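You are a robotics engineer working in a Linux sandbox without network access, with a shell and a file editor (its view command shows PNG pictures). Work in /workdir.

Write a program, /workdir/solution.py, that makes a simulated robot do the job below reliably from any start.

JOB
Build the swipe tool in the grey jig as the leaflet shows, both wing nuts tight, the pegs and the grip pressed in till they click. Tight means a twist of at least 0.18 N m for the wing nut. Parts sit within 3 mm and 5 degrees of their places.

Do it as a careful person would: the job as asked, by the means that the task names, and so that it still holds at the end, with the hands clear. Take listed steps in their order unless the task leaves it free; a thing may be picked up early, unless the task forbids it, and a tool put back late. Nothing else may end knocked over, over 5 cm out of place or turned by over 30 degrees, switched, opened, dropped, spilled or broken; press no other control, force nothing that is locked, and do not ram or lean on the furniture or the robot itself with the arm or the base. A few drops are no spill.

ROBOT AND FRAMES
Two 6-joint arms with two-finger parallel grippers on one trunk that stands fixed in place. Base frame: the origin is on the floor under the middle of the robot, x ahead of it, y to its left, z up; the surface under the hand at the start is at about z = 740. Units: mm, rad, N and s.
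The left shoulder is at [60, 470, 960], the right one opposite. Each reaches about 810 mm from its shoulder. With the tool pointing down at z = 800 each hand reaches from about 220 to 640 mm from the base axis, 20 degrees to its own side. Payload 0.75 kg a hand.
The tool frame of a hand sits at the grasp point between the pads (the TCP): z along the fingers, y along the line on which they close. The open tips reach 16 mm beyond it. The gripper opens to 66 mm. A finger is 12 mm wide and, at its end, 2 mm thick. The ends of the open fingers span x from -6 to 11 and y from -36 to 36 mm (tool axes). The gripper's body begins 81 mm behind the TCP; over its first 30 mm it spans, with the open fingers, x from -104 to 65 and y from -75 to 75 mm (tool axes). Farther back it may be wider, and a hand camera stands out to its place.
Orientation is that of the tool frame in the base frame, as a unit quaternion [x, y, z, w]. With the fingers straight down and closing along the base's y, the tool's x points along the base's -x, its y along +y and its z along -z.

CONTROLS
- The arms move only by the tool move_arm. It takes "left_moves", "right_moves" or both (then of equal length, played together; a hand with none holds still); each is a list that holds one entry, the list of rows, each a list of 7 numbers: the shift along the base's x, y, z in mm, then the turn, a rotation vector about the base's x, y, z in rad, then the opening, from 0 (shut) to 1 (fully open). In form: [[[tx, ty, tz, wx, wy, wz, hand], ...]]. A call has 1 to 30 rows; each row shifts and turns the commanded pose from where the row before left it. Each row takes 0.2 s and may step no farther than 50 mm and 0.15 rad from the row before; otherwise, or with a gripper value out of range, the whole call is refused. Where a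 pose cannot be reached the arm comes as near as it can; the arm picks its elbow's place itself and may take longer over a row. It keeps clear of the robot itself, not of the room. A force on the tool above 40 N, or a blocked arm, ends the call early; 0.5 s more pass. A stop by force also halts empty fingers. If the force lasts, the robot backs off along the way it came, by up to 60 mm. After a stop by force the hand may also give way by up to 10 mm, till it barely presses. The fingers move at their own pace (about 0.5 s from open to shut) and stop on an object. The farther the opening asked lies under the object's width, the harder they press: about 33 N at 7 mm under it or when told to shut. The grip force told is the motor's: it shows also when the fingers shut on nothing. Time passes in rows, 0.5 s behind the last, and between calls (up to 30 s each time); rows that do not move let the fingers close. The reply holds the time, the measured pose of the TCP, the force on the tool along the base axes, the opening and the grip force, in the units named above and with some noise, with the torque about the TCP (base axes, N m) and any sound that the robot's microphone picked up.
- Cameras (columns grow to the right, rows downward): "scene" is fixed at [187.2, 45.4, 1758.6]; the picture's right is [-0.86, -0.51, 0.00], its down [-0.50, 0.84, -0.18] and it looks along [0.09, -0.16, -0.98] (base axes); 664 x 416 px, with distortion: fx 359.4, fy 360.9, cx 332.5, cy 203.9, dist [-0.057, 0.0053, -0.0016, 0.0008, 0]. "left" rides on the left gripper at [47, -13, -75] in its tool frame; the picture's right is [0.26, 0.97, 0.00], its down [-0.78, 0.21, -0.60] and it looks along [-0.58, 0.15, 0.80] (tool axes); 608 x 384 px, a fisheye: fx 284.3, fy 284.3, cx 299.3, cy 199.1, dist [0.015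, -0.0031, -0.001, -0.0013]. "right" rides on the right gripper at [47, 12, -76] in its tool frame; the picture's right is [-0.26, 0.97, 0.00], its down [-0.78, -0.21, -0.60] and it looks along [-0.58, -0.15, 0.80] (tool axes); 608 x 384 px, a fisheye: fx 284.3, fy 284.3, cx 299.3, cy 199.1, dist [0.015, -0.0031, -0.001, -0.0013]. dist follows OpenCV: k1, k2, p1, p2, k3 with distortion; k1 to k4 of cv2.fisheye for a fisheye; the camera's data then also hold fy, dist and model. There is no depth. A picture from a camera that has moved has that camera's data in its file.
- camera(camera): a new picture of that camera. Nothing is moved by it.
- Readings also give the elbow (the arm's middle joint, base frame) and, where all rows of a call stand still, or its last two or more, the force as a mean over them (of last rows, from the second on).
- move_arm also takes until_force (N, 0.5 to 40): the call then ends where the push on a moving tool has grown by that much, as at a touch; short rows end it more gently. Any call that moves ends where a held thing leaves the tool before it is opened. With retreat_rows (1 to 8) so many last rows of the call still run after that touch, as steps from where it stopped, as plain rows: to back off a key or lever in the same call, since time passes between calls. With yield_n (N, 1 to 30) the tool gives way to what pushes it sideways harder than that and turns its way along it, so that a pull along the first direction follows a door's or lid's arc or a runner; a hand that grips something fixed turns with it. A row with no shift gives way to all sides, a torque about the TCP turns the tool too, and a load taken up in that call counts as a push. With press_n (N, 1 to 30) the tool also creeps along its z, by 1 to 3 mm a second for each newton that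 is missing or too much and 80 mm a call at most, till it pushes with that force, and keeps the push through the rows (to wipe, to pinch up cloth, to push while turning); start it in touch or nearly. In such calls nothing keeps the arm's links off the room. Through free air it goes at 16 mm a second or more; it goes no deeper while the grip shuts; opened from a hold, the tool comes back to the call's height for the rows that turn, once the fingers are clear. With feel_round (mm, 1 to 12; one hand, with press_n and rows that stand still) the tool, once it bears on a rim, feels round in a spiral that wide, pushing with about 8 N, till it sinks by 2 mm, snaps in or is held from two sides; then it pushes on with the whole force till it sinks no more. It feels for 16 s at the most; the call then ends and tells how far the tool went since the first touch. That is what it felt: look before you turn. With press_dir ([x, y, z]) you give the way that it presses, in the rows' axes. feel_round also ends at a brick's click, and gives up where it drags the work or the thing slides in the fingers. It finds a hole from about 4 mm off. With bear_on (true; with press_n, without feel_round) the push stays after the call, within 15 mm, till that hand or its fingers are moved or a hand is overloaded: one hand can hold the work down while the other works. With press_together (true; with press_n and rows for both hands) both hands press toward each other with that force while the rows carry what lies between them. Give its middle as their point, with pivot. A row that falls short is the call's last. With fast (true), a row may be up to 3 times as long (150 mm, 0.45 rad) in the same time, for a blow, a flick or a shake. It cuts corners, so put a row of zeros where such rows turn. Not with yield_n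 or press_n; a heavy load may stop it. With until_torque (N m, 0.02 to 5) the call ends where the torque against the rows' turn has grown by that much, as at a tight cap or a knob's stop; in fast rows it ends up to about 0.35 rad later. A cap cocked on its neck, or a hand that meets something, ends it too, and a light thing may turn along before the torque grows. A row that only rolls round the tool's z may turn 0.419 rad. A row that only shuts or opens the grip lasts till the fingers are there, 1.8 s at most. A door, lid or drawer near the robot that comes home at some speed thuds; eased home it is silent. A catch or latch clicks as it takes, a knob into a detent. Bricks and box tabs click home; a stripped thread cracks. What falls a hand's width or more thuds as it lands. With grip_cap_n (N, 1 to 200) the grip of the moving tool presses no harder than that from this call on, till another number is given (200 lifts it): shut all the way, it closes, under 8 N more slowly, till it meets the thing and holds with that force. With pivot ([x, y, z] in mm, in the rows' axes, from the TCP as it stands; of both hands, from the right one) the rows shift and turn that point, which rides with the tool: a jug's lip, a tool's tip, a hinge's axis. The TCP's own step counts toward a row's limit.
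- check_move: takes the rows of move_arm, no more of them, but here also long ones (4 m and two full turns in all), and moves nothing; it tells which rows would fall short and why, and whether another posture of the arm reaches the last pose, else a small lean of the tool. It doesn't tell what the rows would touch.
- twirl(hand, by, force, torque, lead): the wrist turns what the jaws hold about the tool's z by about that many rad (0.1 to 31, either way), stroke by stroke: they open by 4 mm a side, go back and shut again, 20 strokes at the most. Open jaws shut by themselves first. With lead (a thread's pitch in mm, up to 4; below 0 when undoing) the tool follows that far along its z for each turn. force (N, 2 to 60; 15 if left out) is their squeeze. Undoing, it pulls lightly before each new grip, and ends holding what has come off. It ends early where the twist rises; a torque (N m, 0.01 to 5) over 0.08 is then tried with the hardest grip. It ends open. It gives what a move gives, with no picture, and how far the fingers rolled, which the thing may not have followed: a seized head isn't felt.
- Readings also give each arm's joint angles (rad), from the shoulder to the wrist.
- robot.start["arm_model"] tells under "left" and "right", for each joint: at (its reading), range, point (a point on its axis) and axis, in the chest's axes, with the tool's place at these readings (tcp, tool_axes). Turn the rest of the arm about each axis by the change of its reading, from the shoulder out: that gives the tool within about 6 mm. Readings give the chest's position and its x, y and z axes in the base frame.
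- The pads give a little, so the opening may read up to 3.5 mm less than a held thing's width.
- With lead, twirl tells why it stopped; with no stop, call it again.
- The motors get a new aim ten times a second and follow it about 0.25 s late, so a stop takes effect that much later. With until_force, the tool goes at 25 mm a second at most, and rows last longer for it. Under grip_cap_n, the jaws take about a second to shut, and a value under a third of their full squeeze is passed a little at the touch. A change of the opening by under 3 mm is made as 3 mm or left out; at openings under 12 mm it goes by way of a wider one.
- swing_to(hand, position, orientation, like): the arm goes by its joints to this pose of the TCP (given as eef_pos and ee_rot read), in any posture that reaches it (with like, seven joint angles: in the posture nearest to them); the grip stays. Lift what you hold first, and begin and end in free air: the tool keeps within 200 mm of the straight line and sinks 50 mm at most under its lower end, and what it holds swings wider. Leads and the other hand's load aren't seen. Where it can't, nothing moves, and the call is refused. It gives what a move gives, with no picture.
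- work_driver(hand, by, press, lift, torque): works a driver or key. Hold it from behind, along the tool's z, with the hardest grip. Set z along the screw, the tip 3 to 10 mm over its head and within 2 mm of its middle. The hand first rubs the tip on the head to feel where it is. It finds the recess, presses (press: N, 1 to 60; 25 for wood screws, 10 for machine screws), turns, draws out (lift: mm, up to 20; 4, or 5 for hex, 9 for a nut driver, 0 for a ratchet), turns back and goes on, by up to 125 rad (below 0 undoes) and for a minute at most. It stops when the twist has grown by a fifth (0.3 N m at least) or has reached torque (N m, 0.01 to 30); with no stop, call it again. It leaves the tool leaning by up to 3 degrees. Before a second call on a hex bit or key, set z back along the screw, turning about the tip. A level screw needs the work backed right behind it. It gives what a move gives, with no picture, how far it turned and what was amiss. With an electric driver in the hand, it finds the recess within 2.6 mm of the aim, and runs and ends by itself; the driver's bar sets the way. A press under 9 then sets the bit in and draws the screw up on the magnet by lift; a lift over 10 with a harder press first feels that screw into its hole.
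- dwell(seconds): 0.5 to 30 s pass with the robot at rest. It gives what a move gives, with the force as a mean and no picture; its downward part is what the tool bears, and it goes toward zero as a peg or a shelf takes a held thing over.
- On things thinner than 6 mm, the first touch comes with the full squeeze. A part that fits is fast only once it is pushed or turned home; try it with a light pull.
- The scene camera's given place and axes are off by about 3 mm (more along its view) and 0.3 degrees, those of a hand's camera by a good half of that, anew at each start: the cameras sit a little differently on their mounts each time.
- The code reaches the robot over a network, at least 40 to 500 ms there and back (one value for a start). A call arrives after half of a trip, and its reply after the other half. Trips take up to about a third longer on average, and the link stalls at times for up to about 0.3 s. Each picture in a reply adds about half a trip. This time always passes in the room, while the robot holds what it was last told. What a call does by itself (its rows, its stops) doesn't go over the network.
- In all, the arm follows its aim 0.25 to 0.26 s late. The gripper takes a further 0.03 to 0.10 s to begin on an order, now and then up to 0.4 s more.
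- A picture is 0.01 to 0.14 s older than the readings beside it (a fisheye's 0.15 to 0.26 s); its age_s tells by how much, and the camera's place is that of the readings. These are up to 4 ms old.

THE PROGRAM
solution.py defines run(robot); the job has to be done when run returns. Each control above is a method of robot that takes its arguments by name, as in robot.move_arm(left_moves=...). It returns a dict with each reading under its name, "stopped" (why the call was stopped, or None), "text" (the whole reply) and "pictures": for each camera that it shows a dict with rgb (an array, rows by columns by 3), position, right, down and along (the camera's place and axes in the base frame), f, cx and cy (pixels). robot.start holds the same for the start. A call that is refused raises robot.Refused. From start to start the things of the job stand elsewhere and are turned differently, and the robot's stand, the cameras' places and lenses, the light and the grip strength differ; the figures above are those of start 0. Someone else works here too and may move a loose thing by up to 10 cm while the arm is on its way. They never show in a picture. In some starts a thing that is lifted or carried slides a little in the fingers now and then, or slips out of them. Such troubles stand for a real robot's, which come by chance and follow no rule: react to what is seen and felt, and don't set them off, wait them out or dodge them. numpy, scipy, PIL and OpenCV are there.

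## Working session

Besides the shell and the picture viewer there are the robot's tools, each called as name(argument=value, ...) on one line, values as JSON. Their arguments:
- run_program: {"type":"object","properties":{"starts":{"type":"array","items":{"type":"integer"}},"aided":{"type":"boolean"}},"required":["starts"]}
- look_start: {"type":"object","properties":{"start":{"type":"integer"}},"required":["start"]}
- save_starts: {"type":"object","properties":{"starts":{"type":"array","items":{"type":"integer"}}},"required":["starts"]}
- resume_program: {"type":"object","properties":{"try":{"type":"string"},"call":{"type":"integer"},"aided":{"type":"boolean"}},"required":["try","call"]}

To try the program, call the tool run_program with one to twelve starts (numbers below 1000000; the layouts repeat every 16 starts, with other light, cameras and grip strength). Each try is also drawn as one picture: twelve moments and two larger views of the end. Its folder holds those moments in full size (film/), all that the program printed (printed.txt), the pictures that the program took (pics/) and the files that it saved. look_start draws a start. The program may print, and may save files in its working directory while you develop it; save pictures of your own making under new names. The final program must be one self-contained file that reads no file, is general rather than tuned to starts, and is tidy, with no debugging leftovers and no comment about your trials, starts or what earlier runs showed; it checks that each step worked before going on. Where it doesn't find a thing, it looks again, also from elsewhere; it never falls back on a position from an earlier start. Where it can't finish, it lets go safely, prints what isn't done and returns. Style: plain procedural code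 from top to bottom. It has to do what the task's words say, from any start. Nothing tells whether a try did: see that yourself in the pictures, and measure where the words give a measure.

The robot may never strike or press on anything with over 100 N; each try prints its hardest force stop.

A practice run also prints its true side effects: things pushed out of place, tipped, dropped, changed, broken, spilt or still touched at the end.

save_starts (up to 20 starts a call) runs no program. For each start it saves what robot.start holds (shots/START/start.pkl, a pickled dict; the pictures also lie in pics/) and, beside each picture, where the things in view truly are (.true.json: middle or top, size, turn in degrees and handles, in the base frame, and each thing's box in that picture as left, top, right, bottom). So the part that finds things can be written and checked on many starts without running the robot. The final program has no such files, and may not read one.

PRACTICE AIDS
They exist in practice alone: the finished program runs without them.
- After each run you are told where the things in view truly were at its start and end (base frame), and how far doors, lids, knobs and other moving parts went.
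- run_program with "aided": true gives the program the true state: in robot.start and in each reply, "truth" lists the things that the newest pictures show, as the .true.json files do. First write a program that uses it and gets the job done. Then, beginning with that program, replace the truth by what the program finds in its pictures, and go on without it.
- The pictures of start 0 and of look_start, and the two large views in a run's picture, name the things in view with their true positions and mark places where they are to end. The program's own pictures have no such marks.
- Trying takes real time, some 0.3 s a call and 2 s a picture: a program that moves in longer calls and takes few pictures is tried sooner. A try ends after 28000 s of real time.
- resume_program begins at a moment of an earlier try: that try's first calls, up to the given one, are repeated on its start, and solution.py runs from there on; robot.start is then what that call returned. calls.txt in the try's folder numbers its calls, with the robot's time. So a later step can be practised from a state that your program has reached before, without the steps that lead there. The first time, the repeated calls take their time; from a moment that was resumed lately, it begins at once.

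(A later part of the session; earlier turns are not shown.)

```bash
cd /workdir/dev; cat src/50_move.py src/55_survey.py src/60_grasp.py src/61_seats.py
```

```text
# ---------------------------------------------------------------- getting about without collisions

TABLE_TOP = make_shape([box((-2000, 2000), (-2000, 2000), (TABLE - 500, TABLE))])
ROBOT_STAND = make_shape([box((-2000, 170), (-2000, 2000), (0, 870))])


def where(part):
    return tool(part.holder) @ part.in_hand if part.holder else part.pose


def middle(part):
    return apply(where(part), part.kind.middle)


def fixtures():
    jig = [(JIG, jig_pose()), (PLATE, jig_pose()), (PADDLE, paddle_pose())] if world.jig_found else []
    return jig + [(thing.shape, thing.pose) for thing in world.furniture]


def obstacles(but=None):
    parts = [(part.shape, part.pose) for part in world.parts if not part.holder and part is not but]
    return [(TABLE_TOP, np.eye(4)), (ROBOT_STAND, np.eye(4))] + fixtures() + parts


def distance(points, things):
    """Distance of each point from the nearest box of the things, up to 40 mm."""
    flat = np.ascontiguousarray(points.reshape(-1, 3).T, np.float32)
    result = np.full(flat.shape[1], 40.0)
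    for shape, T in things:
        local = np.float32(T[:3, :3].T) @ (flat - np.float32(T[:3, 3:]))
        for centre, half in np.float32(shape.boxes)[..., None]:
            beyond = abs(local - centre) - half
            near = np.flatnonzero(beyond.max(0) < 40)
            beyond = beyond[:, near]
            result[near] = np.minimum(result[near], np.linalg.norm(beyond.clip(0), axis=0) + beyond.max(0).clip(None, 0))
    return result.reshape(points.shape[:-1])


def clearance(tools, opening, things, load=np.zeros((0, 3))):
    """Room to spare round the hand, and the points of its load, at each of the tool poses."""
    points = np.vstack([FINGER_POINTS, FINGER_POINTS * (1, -1, 1), BODY_POINTS, load])
    side = np.r_[np.repeat([0.5, -0.5], len(FINGER_POINTS)), np.zeros(len(BODY_POINTS) + len(load))]
    need = 0.05 * (FINGERTIP[2] - points[:, 2]) * (np.arange(len(points)) < len(points) - len(load))
    points = points + (np.reshape(opening, (-1, 1)) * side)[..., None] * Y
    return (distance(points @ tools[:, :3, :3].swapaxes(1, 2) + tools[:, None, :3, 3], things) - need).min(1)


def ease(arm, tools, opening, things):
    """How comfortably the arm takes each tool pose, and gets there from above; below zero it cannot."""
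    result = 40 * np.minimum(reach(arm, tools), reach(arm, raised(tools, 30)) + 0.05)
    result[(result < 0) | (tools[:, 2, 2] > -0.48)] = -np.inf
    reached, opening = result > 0, np.broadcast_to(opening, result.shape)
    for chunk in np.array_split(np.flatnonzero(reached), 1 + reached.sum() // 1000) if reached.any() else ():
        result[chunk] = np.minimum(result[chunk], 2 * clearance(tools[chunk], opening[chunk], things))
    return result


def load_points(arm):
    return apply(arm.held.in_hand, arm.held.shape.edges[::4, :3]) if arm.held else np.zeros((0, 3))


def find_way(arm, T):
    """Joint angles that swing the arm to the tool pose T, raised and drawn in as far as is needed."""
    start, goal, things, best = true_angles(arm), angles_for(arm, T), obstacles(), (-10, None)
    for lift, pull in ((0, 0), (0.06, 0), (0.14, 0), (0.14, 0.3), (0.28, 0), (0.28, 0.4), (0.4, 0.8), (0.1, 0.8)):
        detour = np.array([0, -lift - 0.6 * pull, pull, 0, 0, 0])
        stops = [start, start + detour, goal + detour, goal] if lift else [start, goal]
        path = np.vstack([sweep(a, b) for a, b in zip(stops, stops[1:])])
        room = clearance(np.array([tool_at(arm, a) for a in [start, *path]]), arm.width, things, load_points(arm))
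        spare = room.min() - min(14, room[0] - 0.5, room[-1] - 0.5)
        if len(room) > 8:
            spare = min(spare, room[3:-3].min() - 14)
        if spare > best[0]:
            best = spare, path
        if spare >= 0:
            break
    return best[1]


def travel(arm, T, aside=False):
    """Brings the tool to T, with the other arm out of the way."""
    for other in world.arms:
        if other is not arm and not other.parked and not aside:
            park(other)
    path = find_way(arm, T)
    if path is None:
        raise Failed(f"the {arm.name} arm finds no free way")
    arm.bias, arm.landings, arm.parked = np.zeros(6), 0, aside
    drive(arm, path)


def gaze(arm, point, R, distance):
    """Tool pose of orientation R whose camera has the point in the free part of its picture."""
    lens = lens_in_hand(arm)
    return pose(R, point - R @ apply(lens, distance * unit(np.array([0, -0.3, 1]))))


def park(arm):
    travel(arm, pose(facing(0), (330, arm.side * 450, 980)), aside=True)


def outward(arm, point):
    return bearing(point - arm.shoulder)
# ---------------------------------------------------------------- looking round

CALIBRATION_VIEWS = ((-40, 25, 0, 200), (-90, 10, 20, 180), (-150, -30, 0, 180), (150, -25, -10, 170),
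                     (80, 10, -25, 170), (10, 45, 0, 160), (0, 0, 0, 150), (-20, 25, 25, 150))
BACKDROP = make_shape([box((0, 400), (-700, 700), (0, 330))])


def nearest_arm(point):
    return min(world.arms, key=lambda arm: np.linalg.norm(point[:3] - arm.shoulder))


def look_from(arm, tools):
    """Takes a picture from the first of the tool poses that is comfortable; None if there is none."""
    set_fingers(arm, FULL_OPEN)
    fine = ease(arm, np.array(tools), arm.width, obstacles() + [(TABLE_TOP, shift(0, 0, 28))]) > 2
    for T in np.array(tools)[fine][:2]:
        if find_way(arm, T) is not None:
            travel(arm, T)
            return look(arm)
    return None


def find_jig(arm):
    """Brings the jig into two pictures, without trusting the arm's readings yet."""
    places = [(430, 0), (430, 150 * arm.side), (560, 0), (430, -150 * arm.side), (330, 0), (560, 200 * arm.side)]
    sightings = 0
    for k, place in enumerate(places):
        point = apply(jig_pose(), (-45, 0, 0)) if world.jig_found else np.r_[place, TABLE]
        view = look_from(arm, [gaze(arm, point, facing(outward(arm, point) + 25 * (k % 2), lean), 290 - 50 * sightings)
                               for lean in (15, 25, 35)])
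        if view and spot_jig(view):
            sightings += 1
            world.furniture = [Record(shape=BACKDROP, pose=jig_pose() @ shift(60, 0, JIG_FOOT) @ spin(Y, 36))]
        if sightings == 2:
            arm.oriented = True
            return
    raise Failed(f"the {arm.name} camera does not find the jig with the paddle in it")


def calibrate_arm(arm):
    """Pictures of the jig from all sides show how the arm's readings are off."""
    find_jig(arm)
    for yaw, lean, roll, distance in CALIBRATION_VIEWS:
        point = apply(jig_pose(), (-45, 0, 0))
        T = gaze(arm, point, facing(outward(arm, point) + yaw, lean, roll), distance)
        inward = unit((arm.shoulder - point) * (1, 1, 0))
        world.views += filter(None, [look_from(arm, [shift(*inward * back) @ T for back in range(0, 130, 10)])])


def survey(centre, spacing, columns):
    """Pictures from above of a grid of points on the table, three deep and so many to each side."""
    world.layers = {}
    for arm in world.arms[::-1]:
        for column in range(-columns, columns + 1):
            for row in (-1, 0, 1)[::1 if column % 2 else -1]:
                point = np.array([centre[0] + spacing * row, centre[1] + spacing * column * arm.side, TABLE])
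                if nearest_arm(point) is arm and abs(point[1]) < 600:
                    tools = [gaze(arm, point, facing(outward(arm, point), lean), 140 + 0.65 * spacing)
                             for lean in range(-15, 40, 10)]
                    world.views += filter(None, [look_from(arm, tools)])


def close_ups(arm, point, distance=115, yaws=(0, -65, 65)):
    """Pictures of a point from several sides."""
    views = [look_from(arm, [gaze(arm, point, facing(outward(arm, point) + yaw * share, lean), distance + more)
                             for more in (0, 14, 35, 70) for share in (1, 0.6, 0.3) for lean in (10, 20, 0, 30, 40, -10)])
             for yaw in yaws]
    return [view for view in views if view]
# ---------------------------------------------------------------- ways to hold each kind of part

def grasp_at(point, heading, lean, depth=4.2):
    """Tool pose, in a part's frame, that has the point between the pads, so deep behind their tips."""
    R = facing(heading, lean)
    return pose(R, point - R @ (FINGERTIP - depth * Z))


def reaching(point, heading, lean, below):
    """Such a grasp whose lowest corner reaches so far below the point."""
    return grasp_at(point, heading, lean, (below - 5 * abs(np.sin(np.radians(lean)))) / np.cos(np.radians(lean)))


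def make_grasps(rows):
    """Rows of tool pose, width between the pads, and cost."""
    poses, widths, costs = map(np.array, zip(*rows))
    return Record(poses=poses, widths=widths, costs=costs)


def strip_grasps(shape, heft):
    """By the long edges; off the middle the weight twists the grip, and on a flat top little edge is left."""
    (x, _, z), (half, _, _) = shape.boxes[0]
    return make_grasps((reaching((x, y, z), heading, lean, z + under), 2 * half + 1.8,
                        heft * abs(y) + (under < 0) * 8 / z + abs(lean) / 100)
                       for y in (0, -12, 12, -26, 26, -38, 38) for heading in (90, -90) for lean in range(-45, 56, 5)
                       for under in (4.5, -0.4))


def all_round(point, width):
    """Grasps that close along one line, from every side round it."""
    return [(grasp_at(point, heading, lean), width, 0) for heading in (0, 180) for lean in range(-180, 180, 5)]


def make_kind(name, shape, stands_out, levels, rests, lies=(), twins=(np.eye(4),), grasps=None, force=200, tips=(0,),
              middle=None):
    """Stands_out: a measure that is high on it in pictures. Levels: heights at which its outline is sought.
    Rests: how it lies on a flat top, the handiest way first; tips: slants from which it falls back to that.
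    Lies: how else it may be found. Twins: turns that leave it looking the same."""
    points = np.vstack(shape.solids)
    seen = shape.edges[:, :3]
    middle = (seen.min(0) + seen.max(0)) / 2 if middle is None else np.array(middle)
    levers = np.sqrt((np.cross((seen - middle)[:, None], np.eye(3)) ** 2).sum(2).mean(0))
    return Record(name=name, shape=shape, stands_out=stands_out, levels=levels, grasps=grasps, force=force, points=points,
                  middle=middle, levers=levers, long=np.ptp(seen, axis=0).max() > 60, along=np.eye(3)[levers.argmin()],
                  rests=rests, tips=tips,
                  lies=np.array([*rests, *lies]) @ shift(*-middle),
                  twins=shift(*middle) @ np.array(twins) @ shift(*-middle))


def plain(kind, T):
    """The twin of a pose that is most like the kind's resting poses."""
    twins = T @ kind.twins
    return twins[np.argmax(2 * twins[:, 2, 2] - twins[:, 2, 0])]


def spins(step, axis=Z):
    return np.array([spin(axis, degrees) for degrees in range(0, 360, step)])


def tinted(hue, tolerance, reach, darkest=0.2, brightest=3):
    """A measure of how much of a colour lies round each point of a picture."""
    def measure(colours):
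        level = colours.mean(-1)
        off = np.linalg.norm(colours / (3 * level[..., None] + 1e-6) - np.divide(hue, sum(hue)), axis=-1)
        return blur(np.float32(np.exp(-0.5 * (off / tolerance) ** 2) * (level > darkest) * (level < brightest)), reach)
    return measure


def relief(colours):
    """Brightness of small uncoloured spots against their surroundings."""
    light = (100 * np.log(colours.mean(-1).clip(0.08, 2)) + 180).clip(0, 255).astype(np.uint8)
    return (np.float32(light) - cv2.medianBlur(light, 25)).clip(-25, 25) * tinted((1, 1, 1), 0.06, 0.3)(colours)


def glinting(colours):
    return blur(abs(relief(colours)), 4.5)


def light_in_shade(colours):
    return blur(relief(colours).clip(0), 3) * blur(-relief(colours).clip(None, 0), 6)


UPRIGHT, LYING = np.eye(4), spin(Y, 90)
LEAFLET_KIND = make_kind("leaflet", LEAFLET, tinted((1, 1, 1), 0.05, 10), [7], [spin(Y, 36)])
LEAFLET_KIND.lies = np.array([shift(0, 0, -7) @ spin(Y, 36)])
BLOCK_KIND = make_kind("parts block", BLOCK, tinted((1, 0.8, 0.55), 0.05, 25), [14], [UPRIGHT])
SHEET_KIND = make_kind("sheet", SHEET, tinted((1, 0.33, 0.6), 0.1, 8), [7, 21], [UPRIGHT], [], spins(180, X),
                       strip_grasps(SHEET, 0.08), 10)
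RUBBER_KIND = make_kind("rubber strip", RUBBER, tinted((1, 1, 1), 0.06, 4, 0, 0.36), [7, 21], [UPRIGHT], [], spins(180, X),
                        strip_grasps(RUBBER, 0.05), 15)
BAR_KIND = make_kind("clamp bar", BAR, tinted((1, 1, 1), 0.07, 4, 0.36), [7, 28], [UPRIGHT], [], spins(180, X),
                     strip_grasps(BAR, 0.25))
NUT_KIND = make_kind("wing nut", NUT, glinting, [7, 14, 21, 28], [UPRIGHT, LYING], [spin(Y, 65), spin(Y, 115)], spins(180),
                     make_grasps(all_round((0, 0, 13), 32)), 20, (0, -20, 20, -34, 34))
PEG_KIND = make_kind("peg", PEG, light_in_shade, [7, 14, 21, 28], [LYING], [spin(Y, tip) for tip in (0, 70, 110, 180)], spins(2),
                     make_grasps(all_round((0, 0, 14), 14)), middle=(0, 0, 11))
GRIP_KIND = make_kind("grip", GRIP, tinted((0.33, 1, 1), 0.09, 6, 0.15), [14, 28], [UPRIGHT],
                      [spin(X, tip) for tip in (-35, 35, -90, 90, 180)], spins(180), make_grasps(
    (reaching((x, 0, 7), heading, lean, below), 26, abs(x) / 10 + abs(lean) / 50 + (5 - below) / 3)
    for x in (0, -20, 20, -34, 34) for heading in (0, 180) for lean in range(-40, 51, 10) for below in (4, 1.5)), middle=(0, 0, 7))
# ---------------------------------------------------------------- the leaflet's steps

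def make_seat(name, kind, place, entry, release, turns, joints=((0, 0, 0),), snaps=False):
    """Place: in the paddle's frame. Entry, release: heights at which the part first touches, and is let go.
    Turns: ways round that it may go in. Joints: points of the part that have to match the paddle."""
    return Record(name=name, kind=kind, place=shift(*place), entry=entry, release=release, joints=joints, snaps=snaps,
                  goals=shift(*place[:2], release) @ turns)


HOLES = ((0, -STUD, 0), (0, STUD, 0))
SEATS = [make_seat("sheet", SHEET_KIND, (0, 0, 0), STUD_TOP, 8, np.array([spin(Y, -tip) for tip in (0, 3, 6)]), (*HOLES, (30, 0, 0))),
         make_seat("rubber strip", RUBBER_KIND, (0, 0, 2), STUD_TOP, 10, spins(180), HOLES),
         make_seat("clamp bar", BAR_KIND, (0, 0, 5), STUD_TOP, 13, spins(180), HOLES),
         make_seat("first wing nut", NUT_KIND, (0, -STUD, 11), STUD_TOP, 18, spins(10)),
         make_seat("second wing nut", NUT_KIND, (0, STUD, 11), STUD_TOP, 18, spins(10)),
         make_seat("first peg", PEG_KIND, (0, -PEG_HOLE, 0), 7.6, 2, spins(10), snaps=True),
         make_seat("second peg", PEG_KIND, (0, PEG_HOLE, 0), 7.6, 2, spins(10), snaps=True),
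         make_seat("grip", GRIP_KIND, (np.mean(GRIP_HOLES), 0, 0), 8, 2, spins(180), ((-32, 0, 0), (32, 0, 0)), True)]


def joints(part, seat):
    return apply(inv(paddle_pose()) @ where(part), seat.joints)


def height(part, seat):
    return joints(part, seat)[:, 2].max()


def engaged(part, seat):
    """Whether the part is on its studs or in its holes, if not yet home."""
    off = np.linalg.norm((joints(part, seat)[:, None] - apply(seat.place, seat.joints))[..., :2], axis=-1)
    return off.min(1).max() < 6 and height(part, seat) < seat.release + 3.5 and where(part)[2, 2] > 0.9
```

```bash
cd /workdir/dev; cat src/62_stock.py src/64_locate.py src/65_plan.py
```

```text
# ---------------------------------------------------------------- finding the things on the table

GROUND, SCALE = np.array([(-260, -520), (330, 520)]), 1.25


def overhead(level):
    """The survey's views merged as seen from above, so high over the table: edge field and colours."""
    if level in world.layers:
        return world.layers[level]
    points = grid(*(jig_pose()[:2, 3] + GROUND), TABLE + level, SCALE)
    total, weights = np.zeros(points.shape[:2] + (5,), np.float32), np.full(points.shape[:2] + (1,), 1e-4, np.float32)
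    for view in world.views:
        eye = view.pose[:3, 3]
        near = np.ix_(abs(points[:, 0, 1] - eye[1]) < 260, abs(points[0, :, 0] - eye[0]) < 260)
        colours, valid = plan_view(view, points[near])
        for thing in world.furniture:
            if thing.shape is LEAFLET:
                valid[valid] = ~hidden(points[near][valid], eye, LEAFLET, thing.pose, 0)
        if valid.sum() > 500:
            weight = np.float32(valid * unit(eye - points[near])[..., 2] ** 6)[..., None]
            total[near] += weight * np.dstack([edge_field(colours, valid, 0.01), balanced(colours, valid)])
            weights[near] += weight
    world.layers[level] = Record(points=points, field=total[..., :2] / (weights + 0.02), colours=total[..., 2:] / weights)
    return world.layers[level]


def outline_stencil(kind, T):
    """Edge field of the kind as seen from above, for correlating."""
    E = kind.shape.edges[outlining(kind.shape.edges, apply(inv(T), 1e4 * Z))]
    cells, (u, v, _) = apply(T, E[:, :3])[:, :2] / SCALE, (E[:, 3:6] @ T[:3, :3].T).T
    half = int(abs(cells).max()) + 1
    stencil = np.zeros((2 * half + 1, 2 * half + 1, 2), np.float32)
    np.add.at(stencil, tuple((cells[:, ::-1].round().astype(int) + half).T), np.c_[v * v - u * u, -2 * u * v])
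    return stencil / len(E)


def likely_places(kind, count):
    """Where the merged views look most like the kind: poses of its middle, and their scores."""
    step = np.degrees((4 if kind.long else 2) / kind.levers.max())
    headings = np.arange(-25, 25, step) if kind is LEAFLET_KIND else np.arange(0, 180 if kind.long else 360, step)
    best, merit = np.zeros(overhead(7).field.shape), 0
    for level in kind.levels:
        layer = overhead(level)
        weight = np.float32(kind.stands_out(layer.colours) * allowed(kind, layer.points))
        field = cv2.split(ridges(layer.field, 1.5 if kind.long else 0.7))
        for T in kind.lies[:len(kind.rests)]:
            for heading in headings:
                stencil = cv2.split(outline_stencil(kind, spin(Z, heading) @ T))
                score = weight * sum(cv2.filter2D(a, -1, b) for a, b in zip(field, stencil))
                best[score > merit], merit = (level, heading), np.maximum(merit, score)
    if not kind.long:
        merit -= np.maximum(*[cv2.morphologyEx(merit, cv2.MORPH_OPEN, np.ones(size)) for size in ((1, 45), (45, 1))])
    places = []
    for _ in range(count):
        cell = np.unravel_index(merit.argmax(), merit.shape)
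        places.append((shift(*layer.points[cell][:2], TABLE + best[cell][0]) @ spin(Z, best[cell][1]), merit[cell]))
        merit[np.linalg.norm(layer.points - layer.points[cell], axis=-1) < 16] = -1
    return places


def allowed(kind, points):
    """Where the middle of such a thing can be: the leaflet behind the jig, the block beside it, a part on something."""
    if kind is LEAFLET_KIND:
        return apply(inv(jig_pose()), points)[..., 0] > 40
    if kind.grasps is None:
        return distance(points * (1, 1, 0) + TABLE * Z, fixtures()) > 30
    room = distance(points, obstacles())
    return room > -3 if kind.long else (room > 2) & (room < 12)


def best_views(point, count):
    """The survey's nearest and steepest views of a point."""
    def shows(view):
        uv = pixels(view, point)
        return in_frame(view, uv, 25) and free_pixels(view)[int(uv[1]), int(uv[0])]

    views = sorted(world.views, key=lambda view: np.linalg.norm((view.pose[:3, 3] - point) * (1, 1, 0.6)))
    views = list(filter(shows, views))[:count]
    for view in views:
        view.covers = covers(view)
    return views


def spread_of(kind, reach, turning):
    return np.diag(np.r_[reach, reach, reach, np.minimum(turning, reach / kind.levers)])


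def resting(kind, point):
    """Odds for poses of a small part near the point: it rests on something, but neither in it nor on the leaflet."""
    things = [(shape, T) for shape, T in obstacles() if shape is not kind.shape and distance(point, [(shape, T)]) < 40]
    leaflet = [(shape, T) for shape, T in things if shape is LEAFLET]
    points = kind.shape.edges[::len(kind.shape.edges) // 40, :3]

    def odds(poses):
        placed = points @ poses[..., :3, :3].swapaxes(-1, -2) + poses[..., None, :3, 3]
        room = np.maximum(distance(placed, things), -10 * (points[:, 2] > -0.5)).min(-1)  # a pin may be in a hole
        misfit = (abs(room - 0.4) - 1.8).clip(0)
        return np.exp(-(misfit / 3) ** 2) * (distance(placed.mean(-2), leaflet) > 12)
    return odds if kind.grasps and not kind.long else lambda poses: 1


def seek(kind, place, views, count=12000):
    """Best fit of the kind, however it lies, with its middle near the place."""
    turns, spread = spins(15), spread_of(kind, 3.5, 0.17)
    if kind is LEAFLET_KIND:
        turns, spread = np.array([shift(0, y, 0) for y in range(-200, 201, 10)]), spread * (1, 2, 1, 0.3, 0.3, 1)
    elif kind.long:
        slides = range(-21, 22, 7) if kind.grasps else [0]
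        turns = np.vstack([spins(180) @ shift(*kind.along * slide) for slide in slides])
    return search(views, kind.shape, (place @ turns[:, None] @ kind.lies).reshape(-1, 4, 4), spread, count,
                  resting(kind, place[:3, 3]))


def find(kind):
    """What may be things of the kind in the survey's views, the likeliest first."""
    leads = []
    for place, score in likely_places(kind, 4 if kind.long else 14):
        views = best_views(place[:3, 3], 8 if kind.long else 4)
        if views:
            found = seek(kind, place, views, 6000)
            leads.append(Record(kind=kind, shape=kind.shape, pose=plain(kind, found.pose), merit=found.merit,
                                rank=found.merit * max(score, 0) ** 0.4, holder=None, seat=None, fast=False))
    return sorted(leads, key=lambda lead: -(lead.merit if kind.long else lead.rank))
SURE = 1.4


def pinpoint(kind, guess, views):
    """Best fit of the kind at the guess, or lying any other way close by; a belief over 1 means that it is there."""
    best = search(views, kind.shape, guess[None], spread_of(kind, 1.5, 0.1), 2000, resting(kind, guess[:3, 3]))
    for _ in range(2):
        place = shift(*apply(best.pose, kind.middle)) @ spin(Z, bearing(best.pose[:, 0]))
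        best = max(best, seek(kind, place, views), key=lambda found: found.merit)
    best.belief = min(best.match / 0.12, best.merit / np.sqrt(1.2 * len(views)), (best.share / 0.53) ** 2)
    best.belief *= 0.8 ** sum(np.linalg.norm(apply(best.pose, kind.middle) - point) < 10 for point in world.blanks)
    return best


def locate(part, arm=None):
    """Takes close-ups of where the part is thought to be, more of them in doubt; tells whether it is there."""
    kind, part.seen_by = part.kind, arm or nearest_arm(middle(part))
    views, best = [], Record(pose=part.pose)
    for yaws in ((0, -65, 65), (125, 30, -125)):
        views += close_ups(part.seen_by, apply(best.pose, kind.middle), 150 if kind.long else 115, yaws)
        if not views:
            return False
        best = pinpoint(kind, best.pose, views)
        report_locate(part, best, views)  # DBG
        if not 0.75 < best.belief < SURE:
            break
    if best.belief > 1:
        part.pose, part.belief = plain(kind, best.pose), best.belief
    return best.belief > 1


def gather(kind):
    """Adds what is missing of a kind to the stock, where the survey shows it and close-ups bear it out."""
    def is_new(lead):
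        return all(np.linalg.norm(middle(lead) - middle(part)) > 12 for part in world.parts)

    missing, found = sum(seat.kind is kind for seat in SEATS) - sum(part.kind is kind for part in world.parts), []
    for lead in find(kind)[:3 + 2 * missing]:
        if sum(part.belief > SURE for part in found) < missing and is_new(lead) and locate(lead) and is_new(lead):
            found.append(lead)
            world.parts.append(lead)
    found.sort(key=lambda part: -part.belief)
    world.parts = [part for part in world.parts if part not in found[missing:]]
    return found[:missing]


def take_stock():
    """Surveys the table and finds the leaflet, the block, the parts, and the rest that the strips lie on."""
    survey(apply(jig_pose(), (-30, 0, 0)), 140, 3)
    world.furniture = [lead for lead in find(LEAFLET_KIND)[:1] if lead.merit > 3.5] or world.furniture
    world.layers = {}
    world.furniture += [lead for lead in find(BLOCK_KIND)[:1] if lead.merit > 4]
    strips = [part for kind in (SHEET_KIND, RUBBER_KIND, BAR_KIND) for part in gather(kind) if part.pose[2, 3] > TABLE + 15]
    if strips:
        centre = np.mean([middle(part) for part in strips], 0)
        T = shift(*centre[:2], TABLE) @ spin(Z, bearing(strips[0].pose[:, 1]))
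        found = fit(best_views(centre, 8), REST, T, doubt(T, 5, 0.3, 0.2, 1))
        world.furniture.append(Record(shape=REST, pose=found.pose, holder=None))
    for kind in (GRIP_KIND, NUT_KIND, PEG_KIND):
        gather(kind)


def hunt(kind, last_seen=None):
    """Looks for a missing part with new pictures: round where it was last seen, then all over the table."""
    everywhere = apply(jig_pose(), (-30, 0, 0)) + world.dice.uniform(-40, 40, 3)
    for area in [(last_seen, 85, 1), (everywhere, 120, 4)][last_seen is None:]:
        world.views = []
        survey(*area)
        for part in gather(kind):
            return part
    world.blanks = []
    raise Failed(f"a {kind.name} is nowhere to be seen")


def confirm(part):
    """The part, located anew wherever it has got to."""
    if locate(part):
        return part
    world.parts.remove(part)
    return hunt(part.kind, middle(part))
# ---------------------------------------------------------------- planning a part's way to its seat

def hold_costs(arm, part, places, grasps, room, graze=0.0):
    """Cost of holding the part at each place by each grasp, with the fingers opened by so much room."""
    tools = places[:, None] @ grasps.poses
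    openings = np.tile(np.minimum(grasps.widths + room, FULL_OPEN), len(places))
    comfort = ease(arm, tools.reshape(-1, 4, 4), openings, obstacles(part)).reshape(tools.shape[:2])
    cost = 3 / (1 + comfort.clip(0)) - 2 * comfort.clip(None, 0) + 3 * abs(tools[..., 2, 1])
    cost += 4 * (1 + tools[..., 2, 2]) ** 2
    for T in world.misses:
        cost += 4 * np.exp(-(((tools - T) * (2, 2, 2, 0.07)) ** 2).sum((2, 3)))
    return np.where(comfort > -graze, cost, np.inf)


def either_hand(part, *question):
    return np.array([hold_costs(arm, part, *question) for arm in world.arms])


def best_few(grasps, costs, count):
    """The grasps of least cost for either hand, and those costs."""
    few = costs.min((0, 1)).argsort()[:np.clip((costs.min((0, 1)) < 100).sum(), 1, count)]
    return Record(poses=grasps.poses[few], widths=grasps.widths[few]), costs[..., few]


def grounded(kind, T):
    """An attitude as a pose that has the kind's middle over the origin, and its lowest point at zero."""
    return shift(*-apply(T, kind.middle)[:2], -apply(T, kind.points)[:, 2].min()) @ T


def staging_spots(part, attitude):
    """Free spots to lay the part down between two grasps: on the jig, or on the table round it."""
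    spots = [(x, y, PLATE_TOP) for x in (-70, -100) for y in (-62, 62)] + [(x, y, JIG_FOOT) for x in (-120, -40) for y in (-170, 170)]
    if np.ptp(part.kind.points[:, 1]) > 100:
        spots.append((-90, 0, 0))
    spots = jig_pose() @ np.array([shift(*spot) @ spin(Z, yaw) for spot in spots for yaw in range(0, 360, 15)])
    places = spots @ grounded(part.kind, attitude)
    points = part.kind.shape.edges[::4, :3] @ places[:, :3, :3].swapaxes(1, 2) + places[:, None, :3, 3]
    room = distance(points + 6 * Z, obstacles(part)).min(1)
    return spots[room >= min(5, room.max())]


def staging_places(part, attitude):
    return staging_spots(part, attitude) @ grounded(part.kind, attitude)


def purchase(part, grasps):
    """For each grasp, how far the widest of what lies between the fingers is well within the pads' outline (0 to 1)."""
    points = np.float32(part.shape.edges[::1 + len(part.shape.edges) // 400, :3])
    x, y, z = np.moveaxis((points - np.float32(grasps[:, None, :3, 3])) @ np.float32(grasps[:, :3, :3]), -1, 0)
    x0, x1 = [np.interp(z, FINGER_SECTIONS[:, 0], FINGER_SECTIONS[:, k]) for k in (1, 2)]
    inside = np.minimum(FINGERTIP[2] - z, np.minimum(x - x0, x1 - x))
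    spans = np.array([np.where(inside > margin, y, -99).max(1) - np.where(inside > margin, y, 99).min(1)
                      for margin in (-3, 0, 1.5, 3)]).clip(0)
    return spans[1:].mean(0) / (spans[0] + 1e-6)


def loose_grasps(part):
    """Grasps from any side and at any depth, which leave it to the part to settle between the pads."""
    points, middle, axes = apply(part.pose, part.kind.points), apply(part.pose, part.kind.middle), part.pose[:3, :3].T
    low, top, rows = points[:, 2].min(), points[:, 2].max(), []
    for skew in range(0, 360, 10):
        heading = bearing(axes[abs(axes[:, 2]).argmin()]) + skew
        along, across = turn(Z, heading).T[:2]
        width, length = 2 * abs((points - middle) @ across).max(), np.ptp(points @ along)
        rows += [(inv(part.pose) @ reaching(middle + side * along, heading, lean, middle[2] - level), width,
                  1.5 + abs(wrap(skew, 90)) / 25 + abs(lean) / 30 + abs(side) / 8 + (level - low) / 5 + 100 * (width > 60))
                 for lean in range(-40, 51, 10) for side in length * np.array([0, -0.2, 0.2, -0.4, 0.4])
                 for level in np.arange(low + 0.8, max(top - 7, low + 1), 3.5) if width < 60 or skew == 0]
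    grasps = make_grasps(rows)
    grasps.costs += 15 * (1 - purchase(part, grasps.poses))
    return grasps


def slants(places):
    """Cost of each place's slant, against the most upright one."""
    slant = np.linalg.norm(places[:, 2, :2], axis=1, keepdims=True)
    return 40 * (slant - slant.min())


def best_place(arm, places):
    """The place that suits the way in which the arm's part now sits in the fingers."""
    grasp = make_grasps([(inv(arm.held.in_hand), arm.width, 0)])
    costs = hold_costs(arm, arm.held, places, grasp, 6, 2) + slants(places)
    if costs.min() == np.inf:
        raise Failed(f"the {arm.held.kind.name} sits badly in the fingers")
    return places[costs.argmin()]


def cheapest(costs, places, grasps, **marks):
    """The move of least cost from a table by arm, place and grasp."""
    a, place, g = np.unravel_index(costs.argmin(), costs.shape)
    return Record(cost=costs.min(), arm=world.arms[a], place=places[place], grasp=grasps.poses[g], width=grasps.widths[g], **marks)


def plan(part, goals):
    """Next move: straight to a goal if one grasp serves for it, else to a place from where one does."""
    kind = part.kind
    start = either_hand(part, part.pose[None], kind.grasps, 10, 1) + kind.grasps.costs
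    if kind is NUT_KIND and part.pose[2, 2] < 0.8:
        start += np.inf  # a lying nut rolls between the pads, so it is stood up first
    finish = either_hand(part, goals, kind.grasps, 6) + slants(goals)
    moves = [cheapest(start + finish, goals, kind.grasps, final=True, loose=False)]
    if moves[0].cost > 5:
        loose = loose_grasps(part)
        takes = [(*best_few(kind.grasps, start, 300), False),
                 (*best_few(loose, either_hand(part, part.pose[None], loose, 6, 4) + loose.costs, 80), True)]
        last, finish = best_few(kind.grasps, finish.min(1, keepdims=True) + kind.grasps.costs, 30)
        for attitude, tips, toll in ((kind.rests[0], kind.tips, 2.5), (part.pose, [0], 7)):
            spots = staging_spots(part, attitude)
            onward = (either_hand(part, spots @ grounded(kind, attitude), last, 10, 1) + finish).min((0, 2)).clip(0, 15)
            for tip in tips:
                places = spots @ grounded(kind, spin(Y, tip) @ attitude)
                moves += [cheapest(start + either_hand(part, places, grasps, 10, 2) + onward[:, None] + abs(tip) / 25 + toll,
                                   places, grasps, final=False, loose=is_loose) for grasps, start, is_loose in takes]
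    move = min(moves, key=lambda move: move.cost)
    if move.cost > 100:
        raise Failed(f"no hand can take the {kind.name} where it lies")
    return move
```

```bash
cd /workdir/dev; cat src/70_carry.py src/75_insert.py src/80_nut.py src/90_main.py
```

```text
# ---------------------------------------------------------------- picking up and putting down

HOVER = 16.0


def scatter(T, across, up, tilt, yaw):
    """Spread of a pose as columns of own-frame twists, from its spreads in the base frame (mm, degrees)."""
    return np.kron(np.eye(2), T[:3, :3].T) * np.r_[across, across, up, np.radians([tilt, tilt, yaw])]


def doubt(T, *spreads):
    return scatter(T, *spreads) @ scatter(T, *spreads).T


def way_out(T):
    """Upwards within the plane of the pads."""
    return unit(Z - T[2, 1] * T[:3, 1])


def back_out(arm, height=35):
    T = tool(arm)
    drive(arm, line(arm, T, shift(*way_out(T) * height) @ T, 12), learn=False)


def refit(view, shape, guess, narrow, wide):
    """Fits a shape in one view: within the narrow spread of the guess, unless it has clearly shifted farther."""
    near = judge([view], shape, fit([view], shape, guess, narrow @ narrow.T))
    far = search([view], shape, guess[None], wide, 6000)
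    near.shifted, far.shifted = False, True
    return far if far.merit > 1.2 * near.merit + 0.25 else near


def see_in_hand(arm):
    """Finds how the held part sits in the fingers, from the hand's own picture."""
    part, view = arm.held, look(arm)
    about_pads = adjoint(inv(part.grasped) @ shift(*PAD))
    wobble, swing = 0.15 if part.kind is NUT_KIND else 0.015, 0.1 if part.kind.long else 0.2
    found = refit(view, part.shape, view.tool @ part.grasped, about_pads * (0.7, 0.5, 0.7, 0.015, 0.04, 0.015),
                  about_pads * (2.5, 0.4, 2.5, wobble, swing, wobble))
    report_hand(part, view, found)  # DBG
    part.in_hand = inv(view.tool) @ found.pose
    if found.shifted:
        part.slide += np.linalg.norm(apply(part.in_hand, part.kind.middle) - apply(part.grasped, part.kind.middle))
        part.grasped = part.in_hand


def grasp(part, move):
    """Closes the fingers on the part, after a last look at it from just above."""
    arm, up = move.arm, way_out(part.pose @ move.grasp)
    world.misses.append(part.pose @ move.grasp)
    set_fingers(arm, move.width + (7 if move.loose else 11))
    travel(arm, shift(*up * (HOVER + 14)) @ part.pose @ move.grasp)
    land(arm, shift(*up * HOVER) @ part.pose @ move.grasp, tolerance=2, tries=2)
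    view = look(arm)
    found = refit(view, part.shape, part.pose, scatter(part.pose, 0.8, 0.5, 1, 1.5), scatter(part.pose, 3, 0.3, 0.5, 4))
    report_hover(part, view, found)  # DBG
    if found.match < (0.18 if found.shifted else 0.06):
        world.blanks.append(middle(part))
        raise Failed(f"the {part.kind.name} is not where it was")
    part.pose = found.pose
    T = part.pose @ move.grasp
    land(arm, shift(*up * HOVER) @ T, tolerance=0.8, tries=4)
    afloat = np.clip(distance(apply(part.pose, part.kind.points), obstacles(part)).min(), 0, 2)
    sink(arm, (tool(arm) - T)[:3, 3] @ up + 1.5 + afloat * (not part.kind.long), 8, up)
    print('   at grasp', gap(tool(arm), T) * [1, 1, 1, 57, 57, 57])  # DBG
    width = set_fingers(arm, 0, part.kind.force, rows=7)
    print('   width', width, 'of', round(move.width, 1))  # DBG
    if width < 1:
        world.blanks.append(middle(part))
    if width < (1 if part.kind is NUT_KIND else 10) or not move.loose and not -4.5 < width - move.width < 2:
        raise Failed(f"the fingers have not got the {part.kind.name} properly")
    world.misses.pop()
    part.grasped, part.holder, arm.held = inv(tool(arm)) @ part.pose, arm, part
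    part.grasped[1, 3] = inv(move.grasp)[1, 3]
    part.in_hand, part.slide = part.grasped, 0


def take(part, goals):
    """Picks the part up for its next move towards the goals."""
    move = plan(part, goals)
    if move.arm is not part.seen_by and locate(part, move.arm):
        move = plan(part, goals)
    report_plan(part, move)  # DBG
    grasp(part, move)
    back_out(move.arm)
    if not move.loose:
        see_in_hand(move.arm)
    return move


def let_go(arm):
    part = arm.held
    if part:
        part.pose, part.holder, arm.held = plain(part.kind, where(part)), None, None
    set_fingers(arm, arm.width + 11)
    back_out(arm)


def put_down(arm, place):
    part = arm.held
    T = place @ inv(part.in_hand)
    travel(arm, raised(T, 30))
    land(arm, raised(T, 10), tolerance=1.5, tries=3)
    sink(arm, (where(part) - place)[2, 3] - 1)
    feel_down(arm, 12)
    sink(arm, -2)
    print('   put', gap(where(part), place) * [1, 1, 1, 57, 57, 57])  # DBG
    let_go(arm)


def recover():
    """After a mishap: lays down what is still held, and gets the hands open and up."""
    for arm in world.arms:
        part = arm.held
        send(arm, [arm.command] * 4)
        if part and arm.width > 1 and not any(seat.kind is part.kind and engaged(part, seat) for seat in SEATS):
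            try:
                back_out(arm)
                put_down(arm, best_place(arm, staging_places(part, where(part))))
            except Failed:
                let_go(arm)
        elif not arm.parked:
            let_go(arm)
# ---------------------------------------------------------------- getting a part into its seat

NUDGES = ((0, 0), (0, 0), (0.9, 0), (-0.9, 0), (0, 0.8), (0, -0.8), (1.8, 0), (-1.8, 0))


def push(arm, seat):
    """Presses the held part straight down, ever harder, unless it stands on a rim; then takes the load off."""
    part, base, fix, heard = arm.held, arm.command, np.zeros(3), ""
    start, pads = where(part)[:3, 3], apply(tool(arm), PAD)
    give = jacobian(arm, pads)[2] / JOINT_STIFFNESS
    for force in range(4, 41, 4):
        heard += send(arm, [nominal_pose(arm, nominal_angles(arm, shift(*fix) @ base) - force * give)] * 2)
        moved, load = where(part)[:3, 3] - start, np.linalg.norm(world.reply[arm.name + "_wrist_force"])
        fix = np.r_[fix[:2] - 0.5 * moved[:2], moved[2]]
        report_push(arm, seat, force, heard)  # DBG
        if force >= 16 and height(part, seat) > seat.entry - 1 or force >= 28 and "snap" in heard or load > 33:
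            break
    central = np.linalg.norm((pads - start)[:2]) < 8
    part.fast = central and height(part, seat) < 1.5
    send(arm, [shift(*fix) @ base] * 2)


def line_up(arm, seat, nudge):
    """Brings the held part to just above its seat; the nudge counts along and across the camera's view."""
    def over(room):
        return paddle_pose() @ raised(goal, seat.entry + room - seat.release) @ inv(part.in_hand)

    part, goal = arm.held, inv(paddle_pose()) @ best_place(arm, paddle_pose() @ seat.goals)
    travel(arm, over(20))
    see_in_hand(arm)
    tip = apply(part.in_hand, (0, 0, -seat.entry * seat.snaps))
    land(arm, over(6), tip, 1, tries=3)
    see_in_hand(arm)
    sight = bearing((where(part) - tool(arm) @ lens_in_hand(arm))[:3, 3])
    error = land(arm, shift(*turn(Z, sight) @ (*nudge, 0)) @ over(2.5), tip, 0.4, tries=20)
    report_over(arm, seat, nudge, error)  # DBG


def insert(arm, seat):
    """Lowers the held part onto its studs or presses it into its holes, and lets go."""
    part = arm.held
    for nudge in NUDGES:
        line_up(arm, seat, nudge)
        free = feel_down(arm, height(part, seat) - seat.entry + (1 if seat.snaps else 5))
        if seat.snaps and height(part, seat) < seat.entry + 1.2:
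            push(arm, seat)
        see_in_hand(arm)
        report_over(arm, seat, 'down', 0)  # DBG
        if (free or seat.snaps) and height(part, seat) < seat.entry - 3:
            if not seat.snaps:
                sink(arm, max(height(part, seat) - seat.release, 0) + 1)
            report_over(arm, seat, 'release', 0)  # DBG
            return let_go(arm)
        back_out(arm, 20)
        if part.slide > 3 and not part.kind.long:
            raise Failed(f"the {part.kind.name} has slid in the fingers")
    raise Failed(f"the {seat.name} does not go in")
# ---------------------------------------------------------------- tightening a wing nut

FORK, FORK_LEAD, FORK_POINT, FORK_LEVEL = 19.0, 44.0, FINGERTIP + Z, 9.0
SNUG, TIGHT = 0.17, 0.38


def on_stud(seat, height, yaw=0):
    return paddle_pose() @ shift(*seat.place[:2, 3], height) @ spin(Z, yaw)


def orbits(part, seat):
    """For each arm and slant: tool poses all round the hand's own axis, with the half-open fingers like a fork
    astride the nut, and how far the wrist can roll on from each."""
    found, things = [], obstacles(part)
    for arm in world.arms:
        heading = outward(arm, middle(part)) - bearing(paddle_pose()[:, 0])
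        for lean, aside in [(0, 0)] + [(lean, aside) for lean in range(4, 37, 4) for aside in (-30, 0, 30)]:
            grasps = pose(facing(heading + aside, lean), FORK_LEVEL * Z) @ spins(5) @ shift(*-FORK_POINT)
            tools = paddle_pose() @ seat.place @ grasps
            angles, fine = angles_for(arm, tools), ease(arm, tools, FORK, things) > 1.5
            onward = fine & np.roll(fine, -1) & (abs(angles - np.roll(angles, -1, 0)).max(1) < 0.3)
            found.append(Record(arm=arm, grasps=grasps, cost=2 * lean + 150 * max(0.9 - angles[:, 2].mean(), 0) ** 2,
                                spans=5 * np.array([np.r_[np.roll(onward, -k), False].argmin() for k in range(72)])))
    return found


def plan_stroke(part, options, wanted):
    """The cheapest stroke that turns the nut about as far as wanted. The lead is the angle between the closing line
    and the wings: the fingers come down between the wings, and meet them when the lead has shrunk."""
    best = Record(worth=-np.inf)
    for option in options:
        leads = (bearing(option.grasps[:, :2, 1].T) - bearing((inv(paddle_pose()) @ part.pose)[:, 1])) % 180
        progress = np.minimum(option.spans + FORK_LEAD - leads, wanted)
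        worth = 80 * progress / wanted - option.cost - 0.3 * abs(leads - 85) - 25 * (option.arm is not part.seen_by)
        worth[(abs(leads - 90) > 25) | (progress < 40)] = -np.inf
        k = worth.argmax()
        if worth[k] > best.worth:
            idle = leads[k] - FORK_LEAD
            best = Record(worth=worth[k], arm=option.arm, grasp=option.grasps[k], idle=idle, span=idle + progress[k])
    if best.worth == -np.inf:
        raise Failed("no hand can turn the wing nut any farther")
    return best


def steer(arm, target, roll=0.0):
    """Rolls the wrist, while its other joints and the shoulder draw the fork to the target; returns the miss."""
    T, aim, joints = tool(arm), nominal_angles(arm, arm.command), [1, 3, 4]
    here = apply(T, FORK_POINT)
    wanted = 0.6 * (target - here) + here - apply(T @ spin(Z, roll), FORK_POINT)
    aim[joints] += np.linalg.solve(jacobian(arm, here)[:3, joints], wanted)
    aim[5] += np.radians(roll)
    send(arm, [nominal_pose(arm, aim)] * 3)
    report_steer(arm, target, roll)  # DBG
    return apply(tool(arm), FORK_POINT) - target


def turn_nut(part, seat, stroke, snug):
    """One stroke, cut short when the nut is tight or the fork strays or slips; returns the highest torque and the
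    nut's expected turn."""
    arm, T = stroke.arm, on_stud(seat, height(part, seat)) @ stroke.grasp
    target, turned, torque, peak = apply(T, FORK_POINT), 0, 0, 0
    set_fingers(arm, FORK)
    travel(arm, raised(T, 28))
    drive(arm, line(arm, tool(arm), raised(T, 16), 5), learn=False)
    for step in range(7):
        miss = steer(arm, target)
        if miss[2] < 1.2 or step > 1 and miss[2] > 6:
            break
    while turned < stroke.span and torque < TIGHT and np.linalg.norm(miss) < 5.5 and (peak < 0.22 or torque > peak - 0.13):
        step = min(12 if snug or peak > SNUG else 20, stroke.span - turned)
        miss, turned = steer(arm, target, step), turned + step
        torque = -np.array(world.reply[arm.name + "_torque"]) @ tool(arm)[:3, 2]
        peak = max(peak, torque)
    report_stroke(stroke, turned, torque, miss)  # DBG
    set_fingers(arm, FORK + 8)
    send(arm, [arm.command @ spin(Z, -15)])
    drive(arm, line(arm, tool(arm), tool(arm) @ shift(0, 0, -30), 10), learn=False)
    part.seen_by = arm
    return peak, max(turned - stroke.idle, 0)


def see_nut(part, seat, turned):
    """Finds how the nut stands after a turn by about so much; returns how far it has truly turned."""
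    def yaw(T):
        return bearing((inv(paddle_pose()) @ T)[:, 0])

    before, level = yaw(part.pose), height(part, seat)
    unsettle_paddle()
    set_fingers(part.seen_by, 50)
    view = look(part.seen_by)
    guesses = [on_stud(seat, level - turned / 360, before - turned + more) for more in range(-36, 73, 4)]
    found = max((judge([view], NUT, fit([view], NUT, T, doubt(T, 0.5, 0.5, 0.3, 5))) for T in guesses), key=lambda found: found.merit)
    report_nut(part, view, found, turned, before)  # DBG
    part.pose = found.pose
    if found.match < 0.14 and not (locate(part, part.seen_by) and engaged(part, seat)):
        raise Failed("the wing nut is not to be seen on its stud")
    turned, seen = turned + wrap(before - yaw(part.pose) - turned, 180), height(part, seat)
    part.pose = on_stud(seat, max(0.7 * (level - turned / 360) + 0.3 * seen, seat.place[2, 3]), yaw(part.pose))
    return turned


def tighten(part, seat):
    """Turns the nut stroke by stroke, until it is down on the bar and has stood the torque, or again and again nearly so."""
    options, best, stalls = orbits(part, seat), 0, 0
    for _ in range(40):
        torque, turned = turn_nut(part, seat, plan_stroke(part, options, 70 if best > SNUG else 270), best > SNUG)
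        stalls = stalls + 1 if abs(see_nut(part, seat, turned)) < 15 else 0
        best = max(torque, best * (stalls > 0)) * (height(part, seat) < seat.place[2, 3] + 0.8)
        if best >= TIGHT - 0.04 * min(stalls, 2):
            part.fast = True
            return
    raise Failed("the wing nut does not get tight")
# ---------------------------------------------------------------- the job

def clear_the_way():
    """Moves one small part from where the sheet would shut it in; tells whether none is left there."""
    for part in world.parts:
        if not part.kind.long and distance(apply(part.pose, part.kind.points), [(SHEET, paddle_pose())]).min() < 35:
            part = confirm(part)
            move = take(part, staging_places(part, part.kind.rests[0]))
            put_down(move.arm, move.place)
            return False
    return True


def fill(seat):
    """Looks how far a seat's part has got and takes it one step farther; tells whether it is home."""
    loose = [part for part in world.parts if part.kind is seat.kind and not part.seat]
    target = apply(paddle_pose(), seat.place[:3, 3])
    part = confirm(min(loose, key=lambda part: np.linalg.norm(middle(part) - target))) if loose else hunt(seat.kind)
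    report_state(part, seat)  # DBG
    home = part.fast and height(part, seat) < seat.place[2, 3] + 1.8
    if not engaged(part, seat):
        part.fast = False
        move = take(part, paddle_pose() @ seat.goals)
        if move.final:
            insert(move.arm, seat)
        else:
            put_down(move.arm, move.place)
    elif seat.snaps and not home:
        move = plan(part, part.pose[None])
        grasp(part, move)
        push(move.arm, seat)
        let_go(move.arm)
    elif seat.kind is NUT_KIND and not home:
        tighten(part, seat)
    else:
        yaw = bearing((inv(paddle_pose()) @ part.pose)[:, 0]) if seat.kind is NUT_KIND else 0
        part.seat, part.pose = seat, paddle_pose() @ seat.place @ spin(Z, yaw)
    return part.seat is seat


def persist(step, *arguments):
    """Repeats a step until it tells that it is done, tidying up after each mishap."""
    world.misses, mishaps, untidy = [], 0, False
    for _ in range(24):
        try:
            if untidy:
                recover()
            untidy = False
            checkpoint(f'c{world.robot.calls}')  # DBG
            if step(*arguments):
                return
        except Failed as trouble:
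            mishaps, untidy = mishaps + 1, True
            if mishaps > 9:
                raise
            print(f"Trying again: {trouble}.")
    raise Failed("a part keeps coming to lie wrongly")


def run(robot):
    vars(world).update(robot=robot, jig_found=False, parts=[], furniture=[], views=[], misses=[], blanks=[])
    start_calibration()
    world.arms = [make_arm(name, index, robot.start) for index, name in enumerate(("left", "right"))]
    try:
        for arm in world.arms:
            calibrate_arm(arm)
        pin_jig()
        take_stock()
        persist(clear_the_way)
        for seat in SEATS:
            persist(fill, seat)
        print("The swipe tool is built.")
    except (Failed, robot.Refused) as trouble:
        undone = [seat.name for seat in SEATS if not any(part.seat is seat for part in world.parts)]
        print(f"Given up: {trouble}. Not done: {', '.join(undone)}.")
    try:
        recover()
        for arm in world.arms:
            park(arm)
    except (Failed, robot.Refused) as trouble:
        print(f"The hands may not be clear: {trouble}.")
```

```bash
cd /workdir/dev; cat simplan.py; cat lib.py; cat build.py; ls; ls /workdir/runs | tail -12
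```

```text
exec(open('/workdir/dev/lib.py').read())
exec(open('/workdir/dev/exp/common.py').read())
KINDS={'swipe sheet': SHEET_KIND, 'rubber strip': RUBBER_KIND, 'clamp bar': BAR_KIND, 'wing nut': NUT_KIND, 'guide peg': PEG_KIND, 'teal grip': GRIP_KIND}
def setup(n):
    s=pickle.load(open(f'/workdir/shots/{n}/start.pkl','rb')); start_calibration()
    world.arms=[make_arm(a,i,s) for i,a in enumerate(('left','right'))]; world.jig_found=True; world.parts=[]; world.furniture=[]
    seen={}
    for c in ('scene','left','right'):
        for t in json.load(open(f'/workdir/shots/{n}/pics/000_{c}.true.json'))['things']: seen[(t['name'],tuple(t['centre']))]=t
    things=list(seen.values()); c=[t for t in things if t['name']=='swipe paddle'][0]['centre']
    world.state[JIG_STATES]=c[0]+67.5,c[1],760,0
    if not any(t['name']=='leaflet' for t in things): things.append(dict(name='leaflet',centre=[c[0]+310,c[1]+80,873],yaw=-90))
    for t in things:
        flat=pose(turn(Z,t.get('yaw',0)+90),(*t['centre'][:2],740))
        if t['name'] in KINDS:
            T=truth_pose(t,np.eye(4))
            if t['name']=='teal grip' and t['tilt']: T=T@shift(0,0,4)@spin(X,t['tilt'])@shift(0,0,-4)
            world.parts.append(Record(name=t['name'],kind=KINDS[t['name']],shape=SHAPES()[t['name']],pose=plain(KINDS[t['name']],T),holder=None,seat=None))
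        if t['name']=='leaflet': world.furniture.append(Record(shape=LEAFLET,pose=flat@shift(-96,0,0)@spin(Y,36)))
        if t['name']=='strip rest': world.furniture.append(Record(shape=REST,pose=flat))
        if t['name']=='parts block': world.furniture.append(Record(shape=BLOCK,pose=flat))

def route(part,seat):
    out=[]; p0=apply(part.pose,part.kind.middle)[:2].round().astype(int); t0=time.time()
    for k in range(4):
        try: m=plan(part,paddle_pose()@seat.goals)
        except Failed as e: out.append('FAIL'); break
        lean=lambda T: round(angle((T@m.grasp)[:3,2],-Z))
        out.append(f"{m.arm.name[0]}{'~' if m.loose else ''} c{m.cost:.1f} {lean(part.pose)}>{lean(m.place)}"+('' if m.final else f" @{vec(apply(inv(jig_pose())@m.place,part.kind.middle)[:2],0)}t{angle(m.place[:3,2],Z):.0f}"))
        part.pose=plain(part.kind,m.place)
        if m.final: break
        if part.kind is NUT_KIND and m.place[2,2]>.8: part.pose=shift(*m.place[:2,3],apply(m.place,part.kind.points)[:,2].min())@spin(Z,bearing(m.place[:,1])-90)
    part.pose=paddle_pose()@seat.place; part.seat=seat
    return bool(len(out)>1 or 'FAIL' in out or m.cost>4)*f"  {part.kind.name[:6]} {p0} {' | '.join(out)} ({time.time()-t0:.0f}s)\n"
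if __name__=='__main__':
  for n in eval(sys.argv[1]):
    setup(n); text=''
    for seat in SEATS:
        loose=[p for p in world.parts if p.kind is seat.kind and not p.seat]
        if loose: text+=route(min(loose,key=lambda p:np.linalg.norm(middle(p)-apply(paddle_pose(),seat.place[:3,3]))),seat)
    print(f'L{n}',text,end='' if text else '\n',flush=True)
import sys,os;sys.path.insert(0,'/workdir/dev')
import build
_s=build.source(); open('/tmp/sol_dev.py','w').write(_s)
exec(compile(_s,'/tmp/sol_dev.py','exec'))
import sys,glob,os,re
def resume():
    if len(sys.argv)<4: return 'RESUME = None'
    import zlib,base64
    if sys.argv[2].endswith('.pkl'): return 'RESUME = %r, %s'%(base64.b64encode(zlib.compress(open(sys.argv[2],'rb').read())).decode(),sys.argv[3])
    folder=sorted(glob.glob('/workdir/runs/'+sys.argv[2]+'*'),key=len)[0]
    call=int(re.findall(r'== checkpoint %s call (\d+)'%sys.argv[3],open(folder+'/debug.txt').read())[-1])
    print('resume',os.path.basename(folder),'call',call)
    return 'RESUME = %r, %d'%(base64.b64encode(zlib.compress(open(folder+'/cp_%s.pkl'%sys.argv[3],'rb').read())).decode(),call)
def source(exp=None,final=False,upto='99'):
    d=os.path.dirname(os.path.abspath(__file__))
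    parts=[open(f).read().strip('\n') for f in sorted(glob.glob(d+'/src/*.py')) if os.path.basename(f)[:2]<=upto]
    if not final: parts.insert(2,open(d+'/dbg.py').read())
    if exp: parts.append(resume());parts.append(open(d+'/exp/common.py').read());parts.append(open(d+'/exp/'+exp+'.py').read())
    s='\n\n\n'.join(parts)+'\n'
    if final: s=''.join(l for l in s.splitlines(True) if '# DBG' not in l)
    return s
if __name__=='__main__':
    a=sys.argv[1] if len(sys.argv)>1 else None
    s=source(None,True) if a=='final' else source(a)
    compile(s,'solution.py','exec');open('/workdir/solution.py','w').write(s);print(len(s.splitlines()),'lines')
base0.py
build.py
cam.py
caselib.py
cases.py
cp_032_431.pkl
data.py
dbg.py
edge0.py
exp
kin.py
lib.py
mkcp.py
mont.py
nut_boss_version.txt
prof.py
refnut.py
refshape.py
show.py
show2.py
simfork.py
simnut.py
simplan.py
src
sub.py
t1.py
t2.py
t3.py
tneg.py
tr.py
tsearch.py
tstock.py
views_004_start15.pkl
views_004_start3.pkl
030_start41
031_start41
032_start41
033_start41
034_start48
034_start49
034_start50
034_start58
035_start64
035_start66
035_start72
035_start75
```

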